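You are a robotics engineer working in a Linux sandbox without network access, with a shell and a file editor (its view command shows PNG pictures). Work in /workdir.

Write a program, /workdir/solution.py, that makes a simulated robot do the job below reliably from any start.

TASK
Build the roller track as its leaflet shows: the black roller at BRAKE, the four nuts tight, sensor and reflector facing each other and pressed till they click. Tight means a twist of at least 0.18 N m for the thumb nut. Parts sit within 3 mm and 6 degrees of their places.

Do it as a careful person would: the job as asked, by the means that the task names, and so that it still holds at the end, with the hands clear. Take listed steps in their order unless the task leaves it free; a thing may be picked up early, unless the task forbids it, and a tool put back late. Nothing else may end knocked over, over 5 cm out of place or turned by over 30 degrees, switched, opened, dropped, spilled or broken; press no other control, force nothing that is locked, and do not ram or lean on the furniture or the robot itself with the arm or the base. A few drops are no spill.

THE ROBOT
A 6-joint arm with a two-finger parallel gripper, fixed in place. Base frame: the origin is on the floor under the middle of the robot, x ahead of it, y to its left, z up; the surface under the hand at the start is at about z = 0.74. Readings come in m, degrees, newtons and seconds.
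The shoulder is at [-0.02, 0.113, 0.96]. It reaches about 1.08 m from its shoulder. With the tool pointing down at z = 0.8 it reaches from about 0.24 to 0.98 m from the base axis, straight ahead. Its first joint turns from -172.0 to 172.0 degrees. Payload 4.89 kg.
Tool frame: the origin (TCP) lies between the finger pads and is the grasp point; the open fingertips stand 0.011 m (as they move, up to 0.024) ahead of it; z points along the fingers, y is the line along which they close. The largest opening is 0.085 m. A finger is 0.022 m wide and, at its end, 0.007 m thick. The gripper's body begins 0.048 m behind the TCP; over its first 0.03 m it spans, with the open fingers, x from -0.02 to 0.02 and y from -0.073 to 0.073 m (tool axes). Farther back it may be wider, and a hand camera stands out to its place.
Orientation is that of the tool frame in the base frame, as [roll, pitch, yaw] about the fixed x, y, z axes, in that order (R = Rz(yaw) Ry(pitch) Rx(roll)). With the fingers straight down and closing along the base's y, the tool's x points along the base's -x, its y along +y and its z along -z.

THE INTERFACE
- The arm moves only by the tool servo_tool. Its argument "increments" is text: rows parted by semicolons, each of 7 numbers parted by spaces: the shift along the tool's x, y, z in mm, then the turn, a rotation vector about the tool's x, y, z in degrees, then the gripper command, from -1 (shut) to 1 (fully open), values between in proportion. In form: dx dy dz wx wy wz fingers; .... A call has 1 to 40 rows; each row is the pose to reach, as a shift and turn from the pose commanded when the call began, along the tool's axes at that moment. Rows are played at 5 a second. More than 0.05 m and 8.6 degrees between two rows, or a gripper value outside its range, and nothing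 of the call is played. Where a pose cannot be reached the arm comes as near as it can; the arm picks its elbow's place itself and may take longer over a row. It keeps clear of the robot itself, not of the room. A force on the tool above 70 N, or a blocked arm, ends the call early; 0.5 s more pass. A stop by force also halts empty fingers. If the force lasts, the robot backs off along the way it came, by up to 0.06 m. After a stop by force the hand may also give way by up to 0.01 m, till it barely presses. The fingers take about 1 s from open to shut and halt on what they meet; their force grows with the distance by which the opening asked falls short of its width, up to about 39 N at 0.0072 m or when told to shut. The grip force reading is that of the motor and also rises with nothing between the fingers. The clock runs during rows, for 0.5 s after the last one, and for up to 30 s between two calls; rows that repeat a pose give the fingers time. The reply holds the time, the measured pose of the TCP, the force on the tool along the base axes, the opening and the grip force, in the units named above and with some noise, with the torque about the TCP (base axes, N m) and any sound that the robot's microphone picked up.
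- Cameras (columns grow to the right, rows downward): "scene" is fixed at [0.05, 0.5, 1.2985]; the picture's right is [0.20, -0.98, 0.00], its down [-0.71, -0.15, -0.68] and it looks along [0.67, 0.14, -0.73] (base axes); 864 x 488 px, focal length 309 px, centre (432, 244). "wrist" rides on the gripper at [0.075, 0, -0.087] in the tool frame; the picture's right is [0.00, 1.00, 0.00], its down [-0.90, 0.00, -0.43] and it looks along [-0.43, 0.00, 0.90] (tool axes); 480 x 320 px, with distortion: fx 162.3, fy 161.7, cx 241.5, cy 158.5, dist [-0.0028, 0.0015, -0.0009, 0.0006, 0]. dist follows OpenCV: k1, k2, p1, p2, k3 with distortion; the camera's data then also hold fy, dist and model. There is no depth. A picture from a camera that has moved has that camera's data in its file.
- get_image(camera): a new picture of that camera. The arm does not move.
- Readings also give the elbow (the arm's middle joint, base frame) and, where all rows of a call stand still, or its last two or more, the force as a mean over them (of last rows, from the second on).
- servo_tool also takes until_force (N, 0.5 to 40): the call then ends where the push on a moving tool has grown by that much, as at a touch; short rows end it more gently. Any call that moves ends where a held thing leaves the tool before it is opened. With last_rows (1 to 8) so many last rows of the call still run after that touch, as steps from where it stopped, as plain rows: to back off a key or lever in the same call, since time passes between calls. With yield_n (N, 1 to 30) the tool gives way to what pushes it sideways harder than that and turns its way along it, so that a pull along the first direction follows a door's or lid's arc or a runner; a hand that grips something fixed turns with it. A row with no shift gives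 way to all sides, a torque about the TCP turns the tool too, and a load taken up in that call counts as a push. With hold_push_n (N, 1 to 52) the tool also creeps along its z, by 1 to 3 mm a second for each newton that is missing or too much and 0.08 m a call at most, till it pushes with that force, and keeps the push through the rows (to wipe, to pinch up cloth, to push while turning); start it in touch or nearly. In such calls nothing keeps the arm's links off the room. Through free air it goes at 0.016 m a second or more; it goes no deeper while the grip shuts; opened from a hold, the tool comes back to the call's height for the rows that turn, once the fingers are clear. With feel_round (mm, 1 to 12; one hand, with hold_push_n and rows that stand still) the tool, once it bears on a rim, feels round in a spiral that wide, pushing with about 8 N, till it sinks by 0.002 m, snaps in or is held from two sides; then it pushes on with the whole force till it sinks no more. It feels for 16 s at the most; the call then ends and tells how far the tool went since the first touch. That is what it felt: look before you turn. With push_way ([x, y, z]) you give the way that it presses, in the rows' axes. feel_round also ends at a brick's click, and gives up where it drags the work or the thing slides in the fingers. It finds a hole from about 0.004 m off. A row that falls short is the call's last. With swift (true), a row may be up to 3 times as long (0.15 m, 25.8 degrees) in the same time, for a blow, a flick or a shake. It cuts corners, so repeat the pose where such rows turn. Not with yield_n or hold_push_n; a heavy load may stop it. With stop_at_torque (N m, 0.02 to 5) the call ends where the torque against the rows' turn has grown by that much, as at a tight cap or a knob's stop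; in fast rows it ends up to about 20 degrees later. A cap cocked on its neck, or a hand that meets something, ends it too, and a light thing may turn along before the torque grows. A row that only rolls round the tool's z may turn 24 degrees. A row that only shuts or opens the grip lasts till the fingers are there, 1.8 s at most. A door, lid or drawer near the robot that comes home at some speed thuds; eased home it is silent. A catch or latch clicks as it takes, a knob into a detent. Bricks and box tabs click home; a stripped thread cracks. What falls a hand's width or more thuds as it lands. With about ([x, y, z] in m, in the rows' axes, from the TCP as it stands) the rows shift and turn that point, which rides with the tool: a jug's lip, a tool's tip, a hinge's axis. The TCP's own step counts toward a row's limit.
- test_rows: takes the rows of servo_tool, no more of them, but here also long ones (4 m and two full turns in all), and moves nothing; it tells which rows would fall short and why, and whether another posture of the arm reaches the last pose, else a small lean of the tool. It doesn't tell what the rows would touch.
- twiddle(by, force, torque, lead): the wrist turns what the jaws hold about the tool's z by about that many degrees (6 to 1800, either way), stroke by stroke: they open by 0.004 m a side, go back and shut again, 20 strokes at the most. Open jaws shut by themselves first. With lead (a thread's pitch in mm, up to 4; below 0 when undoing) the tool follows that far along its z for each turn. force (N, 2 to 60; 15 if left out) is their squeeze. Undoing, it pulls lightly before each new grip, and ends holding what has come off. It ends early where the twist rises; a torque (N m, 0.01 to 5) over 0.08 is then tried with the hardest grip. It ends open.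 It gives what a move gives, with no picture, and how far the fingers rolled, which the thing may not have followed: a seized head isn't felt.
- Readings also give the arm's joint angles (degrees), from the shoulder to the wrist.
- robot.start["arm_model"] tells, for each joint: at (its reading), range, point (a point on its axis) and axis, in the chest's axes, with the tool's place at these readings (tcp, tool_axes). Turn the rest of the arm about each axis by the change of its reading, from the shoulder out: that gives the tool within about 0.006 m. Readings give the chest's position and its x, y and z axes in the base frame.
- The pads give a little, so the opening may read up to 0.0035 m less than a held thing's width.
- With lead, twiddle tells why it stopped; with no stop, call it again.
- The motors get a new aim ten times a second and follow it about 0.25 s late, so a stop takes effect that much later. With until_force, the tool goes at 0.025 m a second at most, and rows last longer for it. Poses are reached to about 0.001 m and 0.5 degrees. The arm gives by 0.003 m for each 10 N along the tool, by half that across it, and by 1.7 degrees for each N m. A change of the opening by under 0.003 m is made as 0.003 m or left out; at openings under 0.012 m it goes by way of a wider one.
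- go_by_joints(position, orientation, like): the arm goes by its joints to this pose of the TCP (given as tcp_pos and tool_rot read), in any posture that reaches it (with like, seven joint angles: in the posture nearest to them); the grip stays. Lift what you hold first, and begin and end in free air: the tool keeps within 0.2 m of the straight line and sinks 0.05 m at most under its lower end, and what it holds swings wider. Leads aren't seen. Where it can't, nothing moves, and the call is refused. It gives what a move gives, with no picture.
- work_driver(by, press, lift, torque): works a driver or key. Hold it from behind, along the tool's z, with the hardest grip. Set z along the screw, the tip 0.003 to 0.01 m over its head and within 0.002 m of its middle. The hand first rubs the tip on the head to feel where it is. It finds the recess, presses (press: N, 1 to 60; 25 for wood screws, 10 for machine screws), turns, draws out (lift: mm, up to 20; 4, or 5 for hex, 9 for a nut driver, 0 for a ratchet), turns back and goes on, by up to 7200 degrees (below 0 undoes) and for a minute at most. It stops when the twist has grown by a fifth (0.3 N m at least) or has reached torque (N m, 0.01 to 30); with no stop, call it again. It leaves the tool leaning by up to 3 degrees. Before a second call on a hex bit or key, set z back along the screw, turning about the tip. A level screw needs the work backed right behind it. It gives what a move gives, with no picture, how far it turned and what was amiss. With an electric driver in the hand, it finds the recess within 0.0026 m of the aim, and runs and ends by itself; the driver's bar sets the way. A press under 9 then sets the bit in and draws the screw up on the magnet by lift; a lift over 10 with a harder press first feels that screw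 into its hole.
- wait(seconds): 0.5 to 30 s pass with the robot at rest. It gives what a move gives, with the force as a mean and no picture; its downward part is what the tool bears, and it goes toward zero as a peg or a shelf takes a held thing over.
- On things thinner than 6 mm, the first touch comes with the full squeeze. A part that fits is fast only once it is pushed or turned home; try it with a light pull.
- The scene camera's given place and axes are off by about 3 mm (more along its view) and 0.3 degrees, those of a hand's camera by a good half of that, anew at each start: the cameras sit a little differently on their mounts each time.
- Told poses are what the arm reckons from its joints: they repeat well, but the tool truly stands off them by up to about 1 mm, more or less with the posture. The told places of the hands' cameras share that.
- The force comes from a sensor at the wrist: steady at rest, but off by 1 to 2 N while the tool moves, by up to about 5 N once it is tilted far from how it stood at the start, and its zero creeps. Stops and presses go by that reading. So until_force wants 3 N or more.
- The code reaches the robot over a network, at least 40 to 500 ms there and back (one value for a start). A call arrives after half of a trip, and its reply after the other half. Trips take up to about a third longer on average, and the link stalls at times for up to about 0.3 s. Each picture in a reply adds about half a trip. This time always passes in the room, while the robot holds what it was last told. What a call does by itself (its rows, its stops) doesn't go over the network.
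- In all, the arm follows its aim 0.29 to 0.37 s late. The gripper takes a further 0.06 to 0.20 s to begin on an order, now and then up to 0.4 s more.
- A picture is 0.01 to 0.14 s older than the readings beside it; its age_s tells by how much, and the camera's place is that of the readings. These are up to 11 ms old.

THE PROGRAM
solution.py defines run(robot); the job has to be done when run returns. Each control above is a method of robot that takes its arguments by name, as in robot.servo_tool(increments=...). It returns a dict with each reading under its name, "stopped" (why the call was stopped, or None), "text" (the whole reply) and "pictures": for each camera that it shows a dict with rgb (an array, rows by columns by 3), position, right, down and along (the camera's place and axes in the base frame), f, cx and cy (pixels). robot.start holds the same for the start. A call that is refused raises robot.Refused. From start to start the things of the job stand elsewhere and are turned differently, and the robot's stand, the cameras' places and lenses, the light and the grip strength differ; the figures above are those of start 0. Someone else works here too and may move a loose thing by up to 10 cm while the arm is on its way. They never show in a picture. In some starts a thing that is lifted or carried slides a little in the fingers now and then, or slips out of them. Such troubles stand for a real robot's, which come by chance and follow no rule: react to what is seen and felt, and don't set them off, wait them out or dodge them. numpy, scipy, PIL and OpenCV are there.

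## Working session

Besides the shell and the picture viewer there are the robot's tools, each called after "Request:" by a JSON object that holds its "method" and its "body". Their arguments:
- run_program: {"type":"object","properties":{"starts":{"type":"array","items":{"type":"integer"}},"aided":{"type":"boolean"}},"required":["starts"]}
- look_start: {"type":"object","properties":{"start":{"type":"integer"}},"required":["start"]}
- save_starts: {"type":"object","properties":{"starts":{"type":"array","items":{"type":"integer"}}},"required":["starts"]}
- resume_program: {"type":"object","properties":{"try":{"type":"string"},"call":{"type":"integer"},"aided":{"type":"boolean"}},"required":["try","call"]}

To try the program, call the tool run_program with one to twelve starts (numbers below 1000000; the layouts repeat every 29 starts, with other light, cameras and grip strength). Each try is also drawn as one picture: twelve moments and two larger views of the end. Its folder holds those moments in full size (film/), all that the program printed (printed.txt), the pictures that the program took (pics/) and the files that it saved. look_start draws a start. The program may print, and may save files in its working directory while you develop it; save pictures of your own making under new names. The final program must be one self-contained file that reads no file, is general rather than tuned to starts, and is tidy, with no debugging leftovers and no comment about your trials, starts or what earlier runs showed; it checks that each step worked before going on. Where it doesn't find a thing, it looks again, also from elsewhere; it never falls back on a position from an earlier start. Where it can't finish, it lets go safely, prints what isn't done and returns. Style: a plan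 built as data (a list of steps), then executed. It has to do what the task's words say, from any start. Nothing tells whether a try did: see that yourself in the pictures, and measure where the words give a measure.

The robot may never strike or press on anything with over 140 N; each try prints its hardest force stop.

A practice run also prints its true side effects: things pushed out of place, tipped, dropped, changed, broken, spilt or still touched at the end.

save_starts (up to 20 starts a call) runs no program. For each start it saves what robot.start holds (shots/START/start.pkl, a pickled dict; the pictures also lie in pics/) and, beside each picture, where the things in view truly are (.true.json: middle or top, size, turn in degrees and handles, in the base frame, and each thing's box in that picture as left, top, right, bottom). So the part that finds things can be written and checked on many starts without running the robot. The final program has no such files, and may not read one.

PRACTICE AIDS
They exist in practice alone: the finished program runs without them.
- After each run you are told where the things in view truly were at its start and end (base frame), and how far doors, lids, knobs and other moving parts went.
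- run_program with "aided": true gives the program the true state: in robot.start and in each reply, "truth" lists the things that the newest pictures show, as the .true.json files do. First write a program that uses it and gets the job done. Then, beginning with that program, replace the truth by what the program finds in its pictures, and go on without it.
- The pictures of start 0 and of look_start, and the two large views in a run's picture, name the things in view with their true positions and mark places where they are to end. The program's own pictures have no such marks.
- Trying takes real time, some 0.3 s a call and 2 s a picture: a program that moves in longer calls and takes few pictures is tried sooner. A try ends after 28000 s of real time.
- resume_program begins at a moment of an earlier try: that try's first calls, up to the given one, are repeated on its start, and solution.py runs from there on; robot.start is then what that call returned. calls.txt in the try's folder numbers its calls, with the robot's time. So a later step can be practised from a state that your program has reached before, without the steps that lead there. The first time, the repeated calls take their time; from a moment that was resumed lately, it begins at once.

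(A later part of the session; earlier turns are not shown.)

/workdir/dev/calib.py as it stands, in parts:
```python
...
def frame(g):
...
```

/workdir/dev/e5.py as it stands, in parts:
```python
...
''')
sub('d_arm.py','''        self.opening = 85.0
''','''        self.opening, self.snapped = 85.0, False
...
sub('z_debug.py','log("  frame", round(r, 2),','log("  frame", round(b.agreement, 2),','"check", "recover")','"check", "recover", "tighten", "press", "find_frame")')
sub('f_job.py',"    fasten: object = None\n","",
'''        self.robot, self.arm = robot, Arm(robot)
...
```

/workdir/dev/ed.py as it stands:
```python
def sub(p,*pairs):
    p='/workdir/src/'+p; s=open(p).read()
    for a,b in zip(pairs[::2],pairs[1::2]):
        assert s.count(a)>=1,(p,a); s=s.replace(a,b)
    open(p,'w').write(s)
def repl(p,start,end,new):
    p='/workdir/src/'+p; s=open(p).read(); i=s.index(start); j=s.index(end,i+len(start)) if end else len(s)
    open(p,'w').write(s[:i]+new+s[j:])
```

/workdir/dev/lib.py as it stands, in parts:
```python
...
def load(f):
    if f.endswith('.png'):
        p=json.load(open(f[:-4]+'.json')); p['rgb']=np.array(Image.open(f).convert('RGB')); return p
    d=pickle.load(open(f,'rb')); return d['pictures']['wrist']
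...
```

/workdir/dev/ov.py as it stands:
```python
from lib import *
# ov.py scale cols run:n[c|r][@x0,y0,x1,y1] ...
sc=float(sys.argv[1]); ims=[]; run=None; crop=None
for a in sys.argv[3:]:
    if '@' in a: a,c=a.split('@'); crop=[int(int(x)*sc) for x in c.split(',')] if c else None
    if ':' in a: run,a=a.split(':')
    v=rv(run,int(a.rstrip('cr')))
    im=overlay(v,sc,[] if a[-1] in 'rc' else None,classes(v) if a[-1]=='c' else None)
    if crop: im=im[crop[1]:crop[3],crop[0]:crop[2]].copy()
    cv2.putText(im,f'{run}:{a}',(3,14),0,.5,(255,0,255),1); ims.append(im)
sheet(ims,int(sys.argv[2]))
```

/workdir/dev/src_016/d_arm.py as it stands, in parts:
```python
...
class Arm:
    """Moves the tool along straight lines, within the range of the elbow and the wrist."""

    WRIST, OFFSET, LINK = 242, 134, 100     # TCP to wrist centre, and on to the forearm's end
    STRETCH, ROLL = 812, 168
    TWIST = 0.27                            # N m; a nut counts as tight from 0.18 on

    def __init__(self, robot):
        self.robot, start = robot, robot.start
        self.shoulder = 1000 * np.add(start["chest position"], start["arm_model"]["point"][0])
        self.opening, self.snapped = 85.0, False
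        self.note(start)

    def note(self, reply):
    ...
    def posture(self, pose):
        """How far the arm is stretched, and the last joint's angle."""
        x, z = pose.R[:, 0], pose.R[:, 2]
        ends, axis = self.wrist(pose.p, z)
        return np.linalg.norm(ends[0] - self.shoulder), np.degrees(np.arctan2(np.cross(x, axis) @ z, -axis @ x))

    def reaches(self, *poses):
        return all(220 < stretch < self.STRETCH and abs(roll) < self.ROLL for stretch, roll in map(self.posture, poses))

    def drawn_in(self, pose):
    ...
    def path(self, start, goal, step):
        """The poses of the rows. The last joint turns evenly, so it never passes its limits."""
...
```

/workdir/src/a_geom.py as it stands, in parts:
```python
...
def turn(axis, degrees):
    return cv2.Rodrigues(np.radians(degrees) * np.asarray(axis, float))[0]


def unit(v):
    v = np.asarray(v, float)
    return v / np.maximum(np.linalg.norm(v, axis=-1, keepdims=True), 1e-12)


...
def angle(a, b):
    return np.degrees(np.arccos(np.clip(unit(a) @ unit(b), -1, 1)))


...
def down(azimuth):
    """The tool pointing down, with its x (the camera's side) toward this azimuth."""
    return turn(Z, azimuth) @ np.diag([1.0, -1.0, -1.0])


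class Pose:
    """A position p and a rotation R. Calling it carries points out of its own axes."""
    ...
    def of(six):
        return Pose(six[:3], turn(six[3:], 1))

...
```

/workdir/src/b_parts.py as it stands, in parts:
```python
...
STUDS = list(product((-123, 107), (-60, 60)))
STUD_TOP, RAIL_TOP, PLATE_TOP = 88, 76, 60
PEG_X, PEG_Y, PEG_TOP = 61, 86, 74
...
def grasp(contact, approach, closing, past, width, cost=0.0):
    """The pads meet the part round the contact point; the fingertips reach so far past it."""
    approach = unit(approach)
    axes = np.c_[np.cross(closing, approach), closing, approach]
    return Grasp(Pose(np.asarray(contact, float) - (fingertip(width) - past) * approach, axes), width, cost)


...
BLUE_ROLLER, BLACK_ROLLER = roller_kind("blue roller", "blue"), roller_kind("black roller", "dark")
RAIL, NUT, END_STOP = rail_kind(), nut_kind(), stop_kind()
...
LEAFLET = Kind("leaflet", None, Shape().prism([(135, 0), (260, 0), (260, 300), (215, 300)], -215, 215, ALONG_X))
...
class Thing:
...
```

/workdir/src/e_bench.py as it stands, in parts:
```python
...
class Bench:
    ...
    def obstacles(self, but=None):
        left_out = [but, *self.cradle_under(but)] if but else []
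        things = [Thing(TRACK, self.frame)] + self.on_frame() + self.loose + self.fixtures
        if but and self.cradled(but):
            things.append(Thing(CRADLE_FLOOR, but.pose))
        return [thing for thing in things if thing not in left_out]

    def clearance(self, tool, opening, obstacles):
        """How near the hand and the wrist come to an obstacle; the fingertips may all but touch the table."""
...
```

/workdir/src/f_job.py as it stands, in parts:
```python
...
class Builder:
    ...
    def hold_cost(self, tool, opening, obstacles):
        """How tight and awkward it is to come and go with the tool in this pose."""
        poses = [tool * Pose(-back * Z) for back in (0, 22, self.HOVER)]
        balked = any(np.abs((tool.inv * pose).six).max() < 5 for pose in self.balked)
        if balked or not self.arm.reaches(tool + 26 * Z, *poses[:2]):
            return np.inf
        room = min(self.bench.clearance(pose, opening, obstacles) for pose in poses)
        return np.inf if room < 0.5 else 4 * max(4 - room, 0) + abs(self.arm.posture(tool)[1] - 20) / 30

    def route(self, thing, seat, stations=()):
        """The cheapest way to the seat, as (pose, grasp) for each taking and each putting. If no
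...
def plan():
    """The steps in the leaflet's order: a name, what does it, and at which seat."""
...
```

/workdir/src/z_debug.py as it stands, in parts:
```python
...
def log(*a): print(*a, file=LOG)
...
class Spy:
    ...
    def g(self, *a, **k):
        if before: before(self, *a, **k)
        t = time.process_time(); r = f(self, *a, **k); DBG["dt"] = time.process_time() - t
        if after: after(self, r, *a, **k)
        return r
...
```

```bash
cd /workdir/dev; for r in ../runs/028_*; do echo $r; grep -E 'DROP|VIEWS|!!' $r/log.txt | sed 's/array//g' | cut -c1-220; tail -2 $r/log.txt | cut -c1-200; done; free -m; df -h /workdir | tail -1; du -sh /workdir/runs
```

```text
../runs/028_start54
DROP 4 39 [(([-222.,  -98.,   15.]), 90)] found [([-219.,  -99.,   21.])]
VIEWS {"ns": [41, 43, 45], "c": [404.0, 619.0, 755.0], "name": "blue roller"}
DROP 3 62 [(([287.,  16.,  31.]), 90)] found [([294.,  22.,  21.])]
VIEWS {"ns": [64, 66, 68], "c": [841.0, 335.0, 771.0], "name": "blue roller"}
DROP 0 85 [(([-332.,  -84.,   21.]), 90)] found [([-332.,  -85.,   21.])]
VIEWS {"ns": [87, 89, 91], "c": [337.0, 707.0, 761.0], "name": "black brake roller"}
DROP 2 108 [(([317.,  14.,  21.]), 90)] found [([315.,  13.,  21.])]
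VIEWS {"ns": [110, 112, 114], "c": [861.0, 312.0, 761.0], "name": "blue roller"}
DROP 4 131 [(([-240.,  -42.,   18.]), 86), (([-215., -107.,   15.]), 90)] found [([-213., -108.,   21.]), ([-240.,  -43.,   21.])]
VIEWS {"ns": [133, 135, 137], "c": [432.0, 671.0, 758.0], "name": "blue roller"}
DROP 2 154 [(([-430.,  -11.,   21.]), 90), (([-215., -107.,   15.]), 90)] found [([-433.,  -10.,   21.])]
VIEWS {"ns": [156, 158, 160], "c": [321.0, 829.0, 761.0], "name": "blue roller"}
 route 5.2s blue roller [257.   9.  21.] None
END 303.2 160 32.315272598
../runs/028_start55
DROP 2 37 [(([-322.,   80.,   21.]), 90), (([287.,  11.,  21.]), 90)] found [([287.,  11.,  21.])]
VIEWS {"ns": [39, 41, 43], "c": [483.0, 809.0, 761.0], "name": "blue roller"}
DROP 2 60 [(([-375.,   55.,   21.]), 90), (([287.,  11.,  21.]), 90)] found []
VIEWS {"ns": [62, 64, 66], "c": [428.0, 829.0, 761.0], "name": "black brake roller"}
   #77 t149 servo  1 p [-478.65 12.88 154.19] F [ 0.1 -0.2  0.7] w 44.4 
   #78 t151 servo  1 p [-478.65 12.88 154.19] F [-0.1 -0.2  0.8] w 50.3 
../runs/028_start56
DROP 2 37 [(([304.,  57.,  31.]), 90)] found [([306.,  62.,  21.])]
VIEWS {"ns": [39, 41, 43], "c": [826.0, 475.0, 771.0], "name": "blue roller"}
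DROP 2 60 [(([-420.,  -17.,   21.]), 90)] found [([-419.,  -17.,   21.])]
VIEWS {"ns": [62, 64, 66], "c": [289.0, 965.0, 761.0], "name": "blue roller"}
DROP 1 83 [(([-320.,  -84.,   21.]), 90)] found [([-320.,  -84.,   21.])]
VIEWS {"ns": [85, 87, 89], "c": [306.0, 846.0, 761.0], "name": "black brake roller"}
DROP 3 106 [(([-166., -124.,   15.]), 90)] found [([-164., -126.,   21.])]
VIEWS {"ns": [108, 110, 112], "c": [378.0, 705.0, 755.0], "name": "blue roller"}
DROP 1 129 [(([-371.,  -51.,   21.]), 90)] found []
VIEWS {"ns": [131, 133, 135], "c": [296.0, 906.0, 761.0], "name": "blue roller"}
DROP 4 152 [(([333.,  60.,  21.]), 90)] found []
VIEWS {"ns": [154, 156, 158], "c": [848.0, 455.0, 761.0], "name": "blue roller"}
 route 3.7s blue roller [273.  58.  21.] None
END 309.5 158 33.422965762
../runs/028_start57
DROP 0 37 [(([-318.,   23.,   21.]), 90)] found [([-317.,   22.,   21.])]
VIEWS {"ns": [39, 41, 43], "c": [487.0, 799.0, 761.0], "name": "black brake roller"}
DROP 3 60 [(([376.,  77.,  31.]), 90)] found []
VIEWS {"ns": [62, 64, 66], "c": [960.0, 289.0, 771.0], "name": "blue roller"}
DROP 1 83 [(([-374.,    2.,   21.]), 90)] found []
VIEWS {"ns": [85, 87, 89], "c": [436.0, 831.0, 761.0], "name": "blue roller"}
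DROP 2 106 [(([267.,  81.,  35.]), 90)] found []
VIEWS {"ns": [108, 110, 112], "c": [895.0, 377.0, 775.0], "name": "blue roller"}
   #123 t250 servo  1 p [-265.79 45.38 154.79] F [0.1 0.6 0.1] w 44.3 
   #124 t252 servo  1 p [-265.79 45.38 154.69] F [0.1 0.8 0. ] w 50.4 
../runs/028_start58
DROP 2 37 [(([249.,  17.,  21.]), 90)] found [([249.,  17.,  21.])]
VIEWS {"ns": [39, 41, 43], "c": [724.0, 426.0, 761.0], "name": "blue roller"}
DROP 2 60 [(([-261.,   40.,   21.]), 90)] found []
VIEWS {"ns": [62, 64, 66], "c": [384.0, 807.0, 761.0], "name": "blue roller"}
DROP 1 83 [(([368.,  25.,  21.]), 90)] found [([368.,  24.,  21.])]
VIEWS {"ns": [85, 87, 89], "c": [812.0, 346.0, 761.0], "name": "blue roller"}
   #100 t232 servo  1 p [-427.62 3.21 155.27] F [-0.   0.4 -0.2] w 44.3 
   #101 t234 servo  1 p [-427.62 3.21 155.27] F [ 0.3  0.1 -0.4] w 50.5 
               total        used        free      shared  buff/cache   available
Mem:            3984         313        3747          13          97        3671
Swap:              0           0           0
/dev/vda        252G  7.1G   75G   9% /
5.6G	/workdir/runs
```

```bash
cd /workdir/runs; for r in 022_start28 025_start42 025_start49 028_start55 028_start57 028_start58 028_start54 028_start56; do echo "== $r"; ls -l --time-style=full-iso $r/log.txt $r/solution.py $r/printed.txt $r/calls.txt $r/film.png 2>&1 | awk '{print $7,$9}' | cut -c1-80; tail -7 $r/log.txt | grep -v ' err ' | cut -c1-210; done
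```

```text
== 022_start28
file directory
file directory
03:49:53.295560382 022_start28/log.txt
03:48:46.810018975 022_start28/printed.txt
03:48:46.489857364 022_start28/solution.py
   #40 picture
  observe 0.4s 15 new: gone:
   #41 t92 servo  4 p [275.65 82.66 78.70] F [-0.1  0.6 -0.1] w 42.4 
   #42 t95 servo {'until_force': 6} 10 p [281.65 86.09 45.60] F [0.  0.  0.2] w 42.4 
== 025_start42
file directory
file directory
08:35:07.931846580 025_start42/log.txt
08:31:24.775838424 025_start42/printed.txt
08:28:11.234822667 025_start42/solution.py
   #158 picture
  observe 0.3s 10 new: gone:
   #159 t383 servo  4 p [-457.66 3.06 80.94] F [-0.4 -0.6  0.5] w 42.3 
   #160 t388 servo {'until_force': 6} 18 p [-461.94 9.24 48.04] F [-0.4 -0.6 -0.5] w 42.3 
== 025_start49
file directory
file directory
09:02:44.583907130 025_start49/log.txt
09:02:42.795907064 025_start49/printed.txt
08:28:12.079719457 025_start49/solution.py
 put_down
   #430 t1582 servo  26 p [250.33 -147.94 152.57] F [1.4 0.3 1.7] w 0.0 stopped in row 3: the held thing left the tool; the commanded pose is now the measured one
!! TROUBLE stopped in row 3: the held thing left the tool; the commanded pose is now the measured one
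 recover
   #431 t1584 servo  1 p [250.32 -148.08 152.57] F [1.4 0.6 1.6] w 0.0 
   #432 t1585 servo  1 p [250.32 -148.08 152.57] F [1.4 0.6 1.8] w 6.0 
== 028_start55
file directory
file directory
10:36:40.439577843 028_start55/log.txt
10:34:40.940512715 028_start55/printed.txt
10:34:40.587742096 028_start55/solution.py
   #74 picture
  held 0.89 0.95 [-0.73 -0.59 0.97 -0.00 -0.24 -0.05]
   #75 t147 servo  7 p [-478.65 12.88 154.19] F [-0.1  0.1  0.7] w 44.4 out of reach, approached as far as the arm can: row 3 (row 3: joint 3 at its end (1 is at the shoulder); short by 0.011 m and 0.0 degrees)
   #76 t148 servo  4 p [-478.65 12.88 154.19] F [ 0.  -0.1  0.6] w 44.4 
 recover
   #77 t149 servo  1 p [-478.65 12.88 154.19] F [ 0.1 -0.2  0.7] w 44.4 
   #78 t151 servo  1 p [-478.65 12.88 154.19] F [-0.1 -0.2  0.8] w 50.3 
== 028_start57
file directory
file directory
10:38:02.364116110 028_start57/log.txt
10:34:41.498031932 028_start57/printed.txt
10:34:41.182980391 028_start57/solution.py
   #120 picture
  held 0.86 0.94 [1.24 1.04 0.67 0.00 -0.46 -0.47]
   #121 t248 servo  7 p [-265.71 45.32 154.79] F [0.2 0.5 0.1] w 44.3 out of reach, approached as far as the arm can: row 3 (row 3: joint 3 at its end (1 is at the shoulder); short by 0.011 m and 0.0 degrees)
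   #122 t249 servo  4 p [-265.79 45.38 154.69] F [-0.   0.6  0.1] w 44.3 
 recover
   #123 t250 servo  1 p [-265.79 45.38 154.79] F [0.1 0.6 0.1] w 44.3 
   #124 t252 servo  1 p [-265.79 45.38 154.69] F [0.1 0.8 0. ] w 50.4 
== 028_start58
file directory
file directory
10:37:40.216115301 028_start58/log.txt
10:34:40.932734166 028_start58/printed.txt
10:34:40.594191676 028_start58/solution.py
   #97 picture
  held 0.95 0.96 [0.72 0.33 1.09 0.00 -0.39 0.01]
   #98 t229 servo  9 p [-427.69 3.14 155.27] F [ 0.2  0.1 -1.4] w 29.5 out of reach, approached as far as the arm can: row 3 (row 3: joint 3 at its end (1 is at the shoulder); short by 0.009 m and 0.0 degrees)
   #99 t231 servo  4 p [-427.62 3.21 155.27] F [ 0.3 -0.1 -0.4] w 44.3 heard: thud
 recover
   #100 t232 servo  1 p [-427.62 3.21 155.27] F [-0.   0.4 -0.2] w 44.3 
   #101 t234 servo  1 p [-427.62 3.21 155.27] F [ 0.3  0.1 -0.4] w 50.5 
== 028_start54
00:00:00.000000000 028_start54/calls.txt
00:00:00.000000000 028_start54/film.png
10:39:29.556119297 028_start54/log.txt
10:39:29.552119297 028_start54/printed.txt
10:34:57.063433264 028_start54/solution.py
   #159 t303 servo  20 p [-448.09 -25.59 142.25] F [-0.2 -0.1 -0.1] w 85.1 
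   #160 picture
VIEWS {"ns": [156, 158, 160], "c": [321.0, 829.0, 761.0], "name": "blue roller"}
== drop
 route 5.2s blue roller [257.   9.  21.] None
END 303.2 160 32.315272598
== 028_start56
00:00:00.000000000 028_start56/calls.txt
00:00:00.000000000 028_start56/film.png
10:39:20.516118966 028_start56/log.txt
10:39:20.508118966 028_start56/printed.txt
10:34:40.402033918 028_start56/solution.py
   #157 t310 servo  24 p [315.10 45.52 141.52] F [-0.3 -0.8 -0.3] w 85.3 
   #158 picture
VIEWS {"ns": [154, 156, 158], "c": [848.0, 455.0, 761.0], "name": "blue roller"}
== drop
 route 3.7s blue roller [273.  58.  21.] None
END 309.5 158 33.422965762
```

```bash
cd /workdir/dev; cat > t40.py <<'E'
from lib import *
import types,re
arm=Arm(types.SimpleNamespace(start=pickle.load(open('/workdir/shots/8/start.pkl','rb'))))
def lastv(r):
    f=sorted(glob.glob(f'/workdir/runs/{r}/v*.pkl'))[-1]; d=pickle.load(open(f,'rb')); return os.path.basename(f),Pose.of(d['tool']),Pose.of(d['things'][0][1])
for r in '022_start28 025_start42 025_start49 028_start55 028_start57 028_start58'.split():
    n,tool,F=lastv(r); L=[l for l in open(f'/workdir/runs/{r}/log.txt') if ' p [' in l]
    p=F(np.array(re.search(r' p \[(.*?)\]',L[-1]).group(1).split(),float)); P=Pose(p,tool.R)
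    print(r,n,'lean %.0f'%angle(tool.R[:,2],-Z),np.round(p),'here',np.round(arm.posture(P),1),'12 on',np.round(arm.posture(P*Pose(12*Z)),1),'25 back',np.round(arm.posture(P*Pose(-25*Z)),1),'70 back',np.round(arm.posture(P*Pose(-70*Z)),1))
E
python3 t40.py; echo; grep -c 'out of reach' ../runs/02[3-8]_*/log.txt | grep -v ':0' | tr '\n' ' '; echo; grep -h -B1 -A2 'out of reach' ../runs/02[3-7]_*/log.txt | cut -c1-260 | head -40
```

```text
022_start28 v040.pkl lean 8 [911. 366. 785.] here [811.9 -17.4] 12 on [811.4 -17.5] 25 back [813.5 -17.2] 70 back [818.3 -16.8]
025_start42 v158.pkl lean 0 [221. 908. 788.] here [814.8  -1.5] 12 on [813.8  -1.5] 25 back [817.3  -1.5] 70 back [823.6  -1.5]
025_start49 v429.pkl lean 46 [739. 275. 892.] here [811.   15.9] 12 on [802.   16.1] 25 back [830.2  15.6] 70 back [865.3  15. ]
028_start55 v074.pkl lean 8 [323. 875. 894.] here [818.4  -2.7] 12 on [816.2  -2.6] 25 back [823.7  -2.9] 70 back [834.9  -3.4]
028_start57 v120.pkl lean 0 [539. 772. 894.] here [819.  -18.9] 12 on [816.5 -18.9] 25 back [824.9 -18.9] 70 back [837.1 -18.9]
028_start58 v097.pkl lean 8 [239. 902. 895.] here [817.2  10.9] 12 on [815.3  11. ] 25 back [821.7  10.6] 70 back [831.6  10.2]

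../runs/028_start55/log.txt:1 ../runs/028_start57/log.txt:1 ../runs/028_start58/log.txt:1 
```

```bash
cd /workdir/dev; python3 - <<'E'
import json,glob
T=json.load(open(glob.glob('/workdir/shots/8/pics/*scene.true.json')[0])); T=T if isinstance(T,list) else T.get('things',T)
for t in T: print({k:v for k,v in t.items() if k!='box'})
E
cat t31.py | head -30; head -5 ../runs/026_start8/calls.txt | cut -c1-200
```

```text
{'name': 'track frame', 'centre': [0.676, 0.582, 0.784], 'size': [0.36, 0.2, 0.088], 'yaw': -44.0, 'tilt': 0, 'foot_top_z': [0.74, 0.828]}
{'name': 'black brake roller', 'centre': [0.417, 0.774, 0.761], 'size': [0.03, 0.03, 0.132], 'yaw': -37.0, 'tilt': 90, 'foot_top_z': [0.743, 0.778]}
{'name': 'blue roller', 'centre': [0.321, 0.845, 0.761], 'size': [0.03, 0.03, 0.132], 'yaw': -37.0, 'tilt': 90, 'foot_top_z': [0.743, 0.778]}
{'name': 'blue roller', 'centre': [0.369, 0.809, 0.761], 'size': [0.03, 0.03, 0.132], 'yaw': -37.0, 'tilt': 90, 'foot_top_z': [0.743, 0.778]}
{'name': 'blue roller', 'centre': [0.466, 0.738, 0.761], 'size': [0.03, 0.03, 0.132], 'yaw': -37.0, 'tilt': 90, 'foot_top_z': [0.743, 0.778]}
{'name': 'blue roller', 'centre': [0.923, 0.46, 0.761], 'size': [0.03, 0.03, 0.132], 'yaw': -31.0, 'tilt': 90, 'foot_top_z': [0.743, 0.778]}
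{'name': 'blue roller', 'centre': [0.974, 0.429, 0.761], 'size': [0.03, 0.03, 0.132], 'yaw': -31.0, 'tilt': 90, 'foot_top_z': [0.743, 0.778]}
{'name': 'blue roller', 'centre': [1.026, 0.397, 0.761], 'size': [0.03, 0.03, 0.132], 'yaw': -31.0, 'tilt': 90, 'foot_top_z': [0.743, 0.778]}
{'name': 'guide rail', 'centre': [0.585, 0.346, 0.748], 'size': [0.3, 0.016, 0.016], 'yaw': -56.0, 'tilt': 0, 'foot_top_z': [0.74, 0.756]}
{'name': 'guide rail', 'centre': [0.428, 0.413, 0.748], 'size': [0.3, 0.016, 0.016], 'yaw': -45.0, 'tilt': 0, 'foot_top_z': [0.74, 0.756]}
{'name': 'end stop', 'centre': [0.763, 0.153, 0.758], 'size': [0.018, 0.08, 0.036], 'yaw': 47.0, 'tilt': 0, 'foot_top_z': [0.74, 0.776]}
{'name': 'thumb nut', 'centre': [0.418, 0.498, 0.747], 'size': [0.026, 0.026, 0.015], 'yaw': 5.0, 'tilt': 0, 'foot_top_z': [0.74, 0.755]}
{'name': 'thumb nut', 'centre': [0.849, 0.1, 0.747], 'size': [0.026, 0.026, 0.015], 'yaw': -151.0, 'tilt': 0, 'foot_top_z': [0.74, 0.755]}
{'name': 'thumb nut', 'centre': [0.487, 0.577, 0.747], 'size': [0.026, 0.026, 0.015], 'yaw': -35.0, 'tilt': 0, 'foot_top_z': [0.74, 0.755]}
{'name': 'thumb nut', 'centre': [0.881, 0.213, 0.747], 'size': [0.026, 0.026, 0.015], 'yaw': -56.0, 'tilt': 0, 'foot_top_z': [0.74, 0.755]}
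{'name': 'light sensor', 'centre': [0.764, 0.326, 0.751], 'size': [0.022, 0.022, 0.044], 'yaw': -50.0, 'tilt': 90, 'foot_top_z': [0.74, 0.762]}
from lib import *
import re
for r in [os.path.basename(r) for a in sys.argv[1:] for r in sorted(glob.glob('/workdir/runs/'+a+'*'))]:
    L=open(rundir(r)+'/log.txt').read().split('\n'); out=[]
    for i,l in enumerate(L):
        if not l.startswith('  held'): continue
        n=int([x for x in L[max(i-4,0):i] if 'picture' in x][-1].split()[0][1:]); v=rv(r,n)
        if not v.held: continue
        t=v.things[-1]
        if not t.kind.faces: continue
        h=v.tool.inv*t.pose; g=min(t.kind.grasps+t.kind.turning,key=lambda g:np.abs((g.tool*h).six).max())
        if g not in t.kind.grasps: continue
        e=[evidence(v,t.kind,t.pose*Pose(R=turn(a,180))) for a in (0*Z,Z,X,Y)]
        out.append(f'{t.kind.name[:3]}#{n} {np.round(e[0]-np.array(e[1:])).astype(int)}')
    print(r,*out)
1 2.9 s servo_tool
2 3.4 s get_image
3 6.3 s servo_tool
4 6.7 s get_image
5 8.9 s servo_tool
```

```bash
cd /workdir/dev; python3 - <<'E'
from ed import *
sub('d_arm.py',
'''    STRETCH, ROLL = 812, 168
''','''    STRETCH, ROLL = 807, 168                # the elbow stays well short of straight
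''',
'''    def reaches(self, *poses):
        return all(220 < stretch < self.STRETCH and abs(roll) < self.ROLL for stretch, roll in map(self.posture, poses))
''','''    def reaches(self, *poses, spare=0):
        return all(220 < stretch < self.STRETCH - spare and abs(roll) < self.ROLL
                   for stretch, roll in map(self.posture, poses))
''')
sub('f_job.py','self.arm.reaches(tool + 26 * Z, *poses[:2])','self.arm.reaches(tool + 15 * Z, *poses[:2], spare=2)')
E
cat > t41.py <<'E'
# reach over all layouts, from the truth
from lib import *
import types
from multiprocessing import Pool
def log(*a): pass
def one(s):
    T=json.load(open(glob.glob(f'/workdir/shots/{s}/pics/*scene.true.json')[0])); T=T if isinstance(T,list) else T.get('things',T)
    B=Builder(types.SimpleNamespace(start=pickle.load(open(f'/workdir/shots/{s}/start.pkl','rb')))); b,arm=B.bench,B.arm
    K={'black':BLACK_ROLLER,'blue':BLUE_ROLLER,'guide':RAIL,'end':END_STOP,'thumb':NUT}
    for t in T:
        c=1000*np.array(t['centre']); k=t['name'].split()[0]; R=turn(Z,t['yaw'])
        if k=='track': b.frame=b.front=Pose([*c[:2],740],R)
        elif k in K: b.loose.append(Thing(K[k],Pose(c,R)))
    b.fixtures.append(Thing(LEAFLET,b.front))
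    farthest = [(x, y, STUD_TOP + 45) for x, y in STUDS] + [(PEG_X, y, PEG_TOP + 60) for y in (-PEG_Y, PEG_Y)]
    ex=max(arm.posture(Pose(p, down(0)))[0] for p in b.frame(farthest)) - arm.STRETCH
    if ex>0: b.frame=b.frame+min(ex+6,42)*unit((arm.shoulder-b.frame.p)*(1,1,0))
    st=[max(arm.posture(Pose(b.frame((x,y,z)),down(0)))[0] for x,y in P) for P,z in ((STUDS,102),(STUDS,125),([(PEG_X,PEG_Y)],105),([(PEG_X,PEG_Y)],135))]
    out=f'{s} ex {ex:.0f} stud/peg {np.round(st)}'
    seats={x[2].kind:x[2] for x in plan() if len(x)>2}
    for t in sorted(b.loose,key=lambda t:-np.linalg.norm((t.pose.p-arm.shoulder)[:2]))[:4]:
        if np.linalg.norm((t.pose.p-arm.shoulder)[:2])<900: break
        ch=B.route(t,seats[t.kind])
        out+=f' | {t.kind.name[:5]} '+(str([(round(angle((p*g.tool).R[:,2],-Z)),round(arm.posture(p*g.tool)[0]),g.cost) for p,g in ch]) if ch else 'NONE')
    return out
if __name__=='__main__':
    for o in Pool(2).map(one,list(map(int,sys.argv[1:])) or range(29)): print(o)
E
python3 t41.py
```

```text
0 ex -58 stud/peg [742. 747. 744. 750.] | blue  [(15, 795, 4.5), (15, 650, 4.5)] | blue  [(0, 798, 4.5), (15, 650, 4.5)]
1 ex 41 stud/peg [801. 805. 792. 797.] | blue  [(17, 797, 4.5), (17, 662, 4.5)] | blue  [(8, 797, 4.5), (17, 662, 4.5)] | blue  [(8, 782, 4.5), (17, 662, 4.5)] | blue  [(15, 802, 4.5), (15, 699, 4.5)]
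2 ex -11 stud/peg [780. 784. 619. 626.] | blue  [(8, 784, 4.5), (15, 698, 4.5)]
3 ex -99 stud/peg [682. 686. 532. 540.] | end s [(10, 786, 0.0), (10, 587, 0.0)]
4 ex 16 stud/peg [777. 781. 796. 801.] | blue  [(22, 795, 4.5), (26, 616, 4.5)] | blue  [(18, 801, 4.5), (18, 750, 4.5)] | blue  [(11, 799, 4.5), (17, 668, 4.5)]
5 ex -84 stud/peg [697. 701. 717. 723.]
6 ex -77 stud/peg [706. 710. 724. 730.] | blue  [(17, 789, 4.5), (17, 596, 4.5)] | blue  [(8, 793, 4.5), (15, 631, 4.5)]
7 ex 1 stud/peg [796. 800. 777. 783.] | blue  [(8, 779, 4.5), (15, 685, 4.5)]
8 ex 36 stud/peg [776. 780. 796. 802.] | blue  NONE | blue  [(28, 794, 4.5), (31, 596, 4.5)] | blue  [(18, 800, 4.5), (18, 750, 4.5)]
9 ex -75 stud/peg [721. 726. 726. 732.]
10 ex -0 stud/peg [782. 786. 802. 807.] | blue  [(18, 800, 4.5), (18, 756, 4.5)] | blue  [(11, 791, 4.5), (17, 674, 4.5)] | blue  [(15, 798, 4.5), (15, 709, 4.5)] | blue  [(8, 794, 4.5), (15, 709, 4.5)]
11 ex -82 stud/peg [703. 707. 719. 725.]
12 ex -27 stud/peg [754. 758. 774. 780.] | blue  [(17, 795, 4.5), (17, 646, 4.5)] | blue  [(8, 786, 4.5), (15, 681, 4.5)]
13 ex -93 stud/peg [708. 712. 700. 706.] | blue  [(8, 778, 4.5), (17, 568, 4.5)] | blue  [(8, 775, 4.5), (17, 568, 4.5)] | blue  [(8, 774, 4.5), (17, 568, 4.5)] | black [(8, 773, 0.0), (8, 617, 0.0)]
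14 ex -66 stud/peg [724. 728. 735. 741.]
15 ex -64 stud/peg [736. 740. 737. 743.] | blue  [(17, 795, 4.5), (17, 606, 4.5)] | blue  [(8, 798, 4.5), (17, 606, 4.5)] | black [(8, 797, 0.0), (0, 678, 0.0)]
16 ex -26 stud/peg [757. 761. 606. 613.] | blue  [(15, 790, 4.5), (15, 684, 4.5)] | blue  [(0, 795, 4.5), (15, 684, 4.5)]
17 ex -19 stud/peg [764. 768. 783. 788.] | blue  [(17, 804, 4.5), (21, 626, 4.5)] | blue  [(15, 800, 4.5), (15, 690, 4.5)] | blue  [(15, 797, 4.5), (15, 690, 4.5)] | blue  [(8, 783, 4.5), (15, 690, 4.5)]
18 ex -89 stud/peg [712. 716. 708. 714.] | blue  [(17, 804, 4.5), (17, 577, 4.5)] | blue  [(15, 788, 4.5), (15, 614, 4.5)] | black [(0, 793, 0.0), (0, 655, 0.0)]
19 ex -59 stud/peg [728. 732. 742. 748.]
20 ex 30 stud/peg [777. 781. 796. 802.] | blue  [(15, 804, 4.5), (15, 704, 4.5)] | blue  [(8, 780, 4.5), (17, 668, 4.5)] | blue  [(8, 784, 4.5), (15, 704, 4.5)] | black [(8, 802, 0.0), (0, 700, 0.0)]
21 ex -19 stud/peg [762. 766. 783. 788.] | blue  [(21, 798, 4.5), (21, 625, 4.5)] | blue  [(11, 801, 4.5), (17, 654, 4.5)] | thumb NONE | black [(8, 800, 0.0), (0, 696, 0.0)]
22 ex -45 stud/peg [738. 743. 757. 763.] | blue  [(15, 797, 4.5), (15, 664, 4.5)] | blue  [(0, 801, 4.5), (15, 664, 4.5)] | blue  [(0, 793, 4.5), (15, 664, 4.5)]
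23 ex -160 stud/peg [640. 645. 629. 636.] | blue  [(8, 800, 4.5), (15, 534, 4.5)]
24 ex -75 stud/peg [708. 713. 727. 732.]
25 ex -35 stud/peg [746. 750. 767. 772.]
26 ex -17 stud/peg [765. 769. 785. 790.] | end s [(10, 776, 0.0), (10, 672, 0.0)] | blue  [(8, 777, 4.5), (17, 656, 4.5)] | blue  [(8, 770, 4.5), (17, 656, 4.5)] | blue  [(15, 803, 4.5), (15, 692, 4.5)]
27 ex 30 stud/peg [796. 800. 787. 792.] | blue  [(21, 804, 4.5), (21, 627, 4.5)] | blue  [(8, 794, 4.5), (15, 694, 4.5)] | blue  [(15, 800, 4.5), (15, 694, 4.5)] | blue  [(0, 803, 4.5), (15, 694, 4.5)]
28 ex -6 stud/peg [786. 790. 796. 801.] | blue  [(17, 797, 4.5), (17, 666, 4.5)] | blue  [(8, 798, 4.5), (17, 666, 4.5)] | blue  [(8, 783, 4.5), (17, 666, 4.5)] | blue  [(8, 802, 4.5), (15, 703, 4.5)]
```

```bash
cd /workdir/dev; cat > t42.py <<'E'
from lib import *
import types
def log(*a): pass
s=8
T=json.load(open(glob.glob(f'/workdir/shots/{s}/pics/*scene.true.json')[0])); T=T if isinstance(T,list) else T.get('things',T)
B=Builder(types.SimpleNamespace(start=pickle.load(open(f'/workdir/shots/{s}/start.pkl','rb')))); b,arm=B.bench,B.arm
K={'black':BLACK_ROLLER,'blue':BLUE_ROLLER,'guide':RAIL,'end':END_STOP,'thumb':NUT}
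for t in T:
    c=1000*np.array(t['centre']); k=t['name'].split()[0]; R=turn(Z,t['yaw'])
    if k=='track': b.frame=b.front=Pose([*c[:2],740],R)
    elif k in K: b.loose.append(Thing(K[k],Pose(c,R)))
b.fixtures.append(Thing(LEAFLET,b.front)); b.frame=b.frame+42*unit((arm.shoulder-b.frame.p)*(1,1,0))
t=max(b.loose,key=lambda t:t.pose.p[0]); obs=b.obstacles(but=t); out=[]
for lean,(past,shift),spin,a in product((-27,-33,-39,-45,-48,33,39,45,51,57),((7.5,0),(5.5,0),(7,6),(5.5,6),(5.5,9)),(0,4,-4,8,-8,12,-12,15,-15),(0,180)):
    g=grasp((0,-shift*np.sign(-lean),0),turn(X,lean)@-Z,X,past,30); tool=t.pose*Pose(R=turn(Z,a)@turn(Y,spin))*g.tool
    st=max(arm.posture(x)[0] for x in (tool,tool+15*Z,tool*Pose(-22*Z)))
    if st>807: continue
    room=min(b.clearance(tool*Pose(-k*Z),42,obs) for k in (0,22,70))
    if room>.5: out.append((round(st,1),lean,past,shift,spin,round(room,1),round(arm.posture(tool)[1])))
for o in sorted(out):
    if o[1]<0 or o[4]==0: print(*o)
seats=[x[2] for x in plan() if len(x)>2][1:7]
for seat in seats:
    ch=B.route(t,seat); print(seat.pose.p[0],ch and [(round(angle((p*g.tool).R[:,2],-Z)),round(arm.posture(p*g.tool)[0]),g.cost) for p,g in ch])
E
python3 t42.py
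```

```text
802.5 -48 5.5 0 4 2.3 -42
803.8 -48 7.5 0 4 1.2 -42
805.2 -45 5.5 0 4 4.0 -43
805.3 -33 5.5 0 15 0.6 -48
805.8 51 5.5 0 0 4.1 140
806.5 -45 7.5 0 4 2.9 -43
806.8 -39 5.5 0 8 3.0 -46
-100.0 None
-54.0 None
-8.0 None
38.0 None
84.0 None
130.0 None
```

```bash
cd /workdir/dev; sed -i 's/-shift\*np.sign(-lean)/shift*np.sign(-lean)/' t42.py; python3 t42.py | head -40; rm -f c.png; python3 ov.py 4 2 026_start8:101r@150,60,420,190 024_start9:58r@200,80,340,180
```

```text
790.4 -48 5.5 9 8 1.5 -44
792.6 -45 5.5 9 8 2.1 -45
795.6 -48 5.5 9 4 3.8 -43
797.9 -48 5.5 6 4 2.2 -43
797.9 57 5.5 9 0 4.4 143
798.2 -33 5.5 9 15 0.6 -48
798.4 -45 5.5 9 4 4.0 -44
798.9 -48 7 6 4 1.5 -43
799.0 51 5.5 9 0 5.0 140
799.8 -39 5.5 9 8 3.0 -46
800.1 57 5.5 6 0 2.2 143
800.6 -45 5.5 6 4 3.2 -44
800.6 -33 5.5 6 15 0.6 -48
801.2 -48 5.5 9 0 6.0 -42
801.2 57 7 6 0 1.1 143
801.3 51 5.5 6 0 3.9 140
801.6 -45 7 6 4 2.4 -44
802.1 -39 5.5 6 8 3.0 -46
802.3 51 7 6 0 2.6 140
802.5 -48 5.5 0 4 2.3 -42
803.1 -39 7 6 8 1.9 -46
803.2 -33 5.5 9 12 1.9 -47
803.5 -48 5.5 6 0 4.8 -42
803.8 -48 7.5 0 4 1.2 -42
804.4 -48 7 6 0 4.0 -41
804.5 -45 5.5 9 0 6.3 -43
804.5 45 5.5 9 0 6.3 137
805.2 -45 5.5 0 4 4.0 -43
805.3 -33 5.5 0 15 0.6 -48
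805.6 -33 5.5 6 12 1.9 -47
805.8 51 5.5 0 0 4.1 140
806.4 -33 7 6 12 0.7 -47
806.5 -45 7.5 0 4 2.9 -43
806.6 -39 5.5 9 4 4.9 -45
806.7 -45 5.5 6 0 6.1 -43
806.7 45 5.5 6 0 6.1 137
806.8 -39 5.5 0 8 3.0 -46
-100.0 None
-54.0 None
-8.0 None
```

View /workdir/dev/c.png

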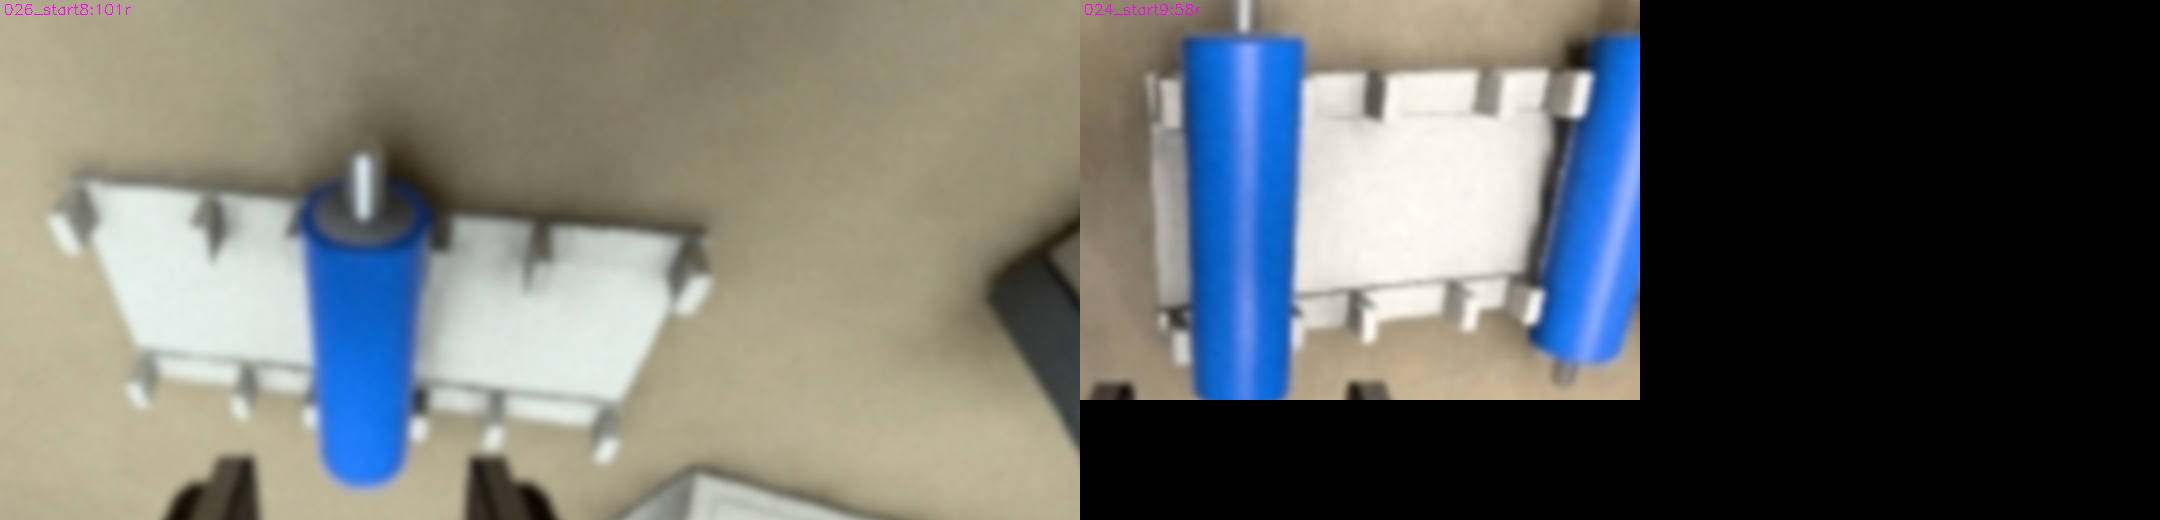

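```bash
cd /workdir/dev; cat > t43.py <<'E'
from lib import *
import types
for s in range(0,29,4):
    st=pickle.load(open(f'/workdir/shots/{s}/start.pkl','rb')); a=Arm(types.SimpleNamespace(start=st)); m=st['arm_model']
    P=1000*np.array(m['point']); ax=np.array(m['axis'][1]); f=lambda v:np.linalg.norm(v-ax*(v@ax))
    l1,l2=f(P[3]-P[1]),f(P[4]-P[3]); q=st['joint angles'][3]
    print(s,round(l1,1),round(l2,1),q,'from angle %.1f'%np.sqrt(l1*l1+l2*l2+2*l1*l2*np.cos(np.radians(q))),'from points %.1f'%f(P[4]-P[1]),'mine %.1f'%a.posture(a.pose)[0],'link %.1f wrist %.1f'%(np.linalg.norm(P[6]-P[5]),np.linalg.norm(1000*np.array(m['tcp'])-P[6])))
E
python3 t43.py
```

```text
0 425.0 392.0 91.4 from angle 571.1 from points 570.8 mine 570.5 link 141.3 wrist 142.1
4 425.0 392.0 99.5 from angle 528.5 from points 528.3 mine 528.1 link 141.5 wrist 142.0
8 425.0 392.0 117.6 from angle 424.2 from points 423.8 mine 423.8 link 141.4 wrist 142.1
12 425.0 392.0 99.5 from angle 528.5 from points 528.6 mine 528.6 link 141.4 wrist 142.0
16 425.0 392.0 98.0 from angle 536.6 from points 536.5 mine 536.5 link 141.4 wrist 142.0
20 425.0 392.0 108.3 from angle 479.3 from points 479.2 mine 479.4 link 141.4 wrist 142.1
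24 425.0 392.0 107.5 from angle 483.8 from points 484.0 mine 484.1 link 141.4 wrist 142.1
28 425.0 392.0 94.9 from angle 553.0 from points 552.9 mine 552.5 link 141.4 wrist 142.1
```

```bash
cd /workdir/dev; cat >> t40.py <<'E'
print()
for r in '028_start55 028_start57 028_start58'.split():
    n,tool,F=lastv(r); up=tool+(F.p[2]+163.7-tool.p[2])*Z; print(r,arm.posture(tool)[0],arm.posture(up)[0])
import collections
H=collections.Counter()
for r in sorted(glob.glob('/workdir/runs/02[3-6]_*')):
    L=[l for l in open(r+'/log.txt') if l.startswith('   #')]; R=None
    for i,l in enumerate(L):
        n=int(l.split()[0][1:])
        if 'picture' in l:
            try: d=pickle.load(open(f'{r}/v{n:03d}.pkl','rb'))
            except: R=None; continue
            R=Pose.of(d['tool']).R; F=Pose.of(d['things'][0][1]) if d['things'] else None
            H['pic',int(max(arm.posture(Pose.of(d['tool']))[0],801)//2*2)]+=1
        elif 'until_force' in l and R is not None and F is not None:
            p=F(np.array(re.search(r' p \[(.*?)\]',l).group(1).split(),float)); H['touch',int(max(arm.posture(Pose(p,R))[0],801)//2*2)]+=1
print(sorted(H.items()))
E
python3 t40.py | tail -5
```

```text
028_start55 810.078406543445 824.2069683757303
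028_start57 812.8498381540685 827.1266692607225
028_start58 808.6819770429726 822.7092809328619
[(('pic', 800), 3041), (('pic', 802), 95), (('pic', 804), 56), (('pic', 806), 41), (('pic', 808), 60), (('pic', 810), 81), (('pic', 812), 34), (('pic', 814), 3), (('touch', 800), 1911), (('touch', 802), 37), (('touch', 804), 19), (('touch', 806), 33), (('touch', 808), 17), (('touch', 810), 14), (('touch', 812), 2), (('touch', 814), 1)]
```

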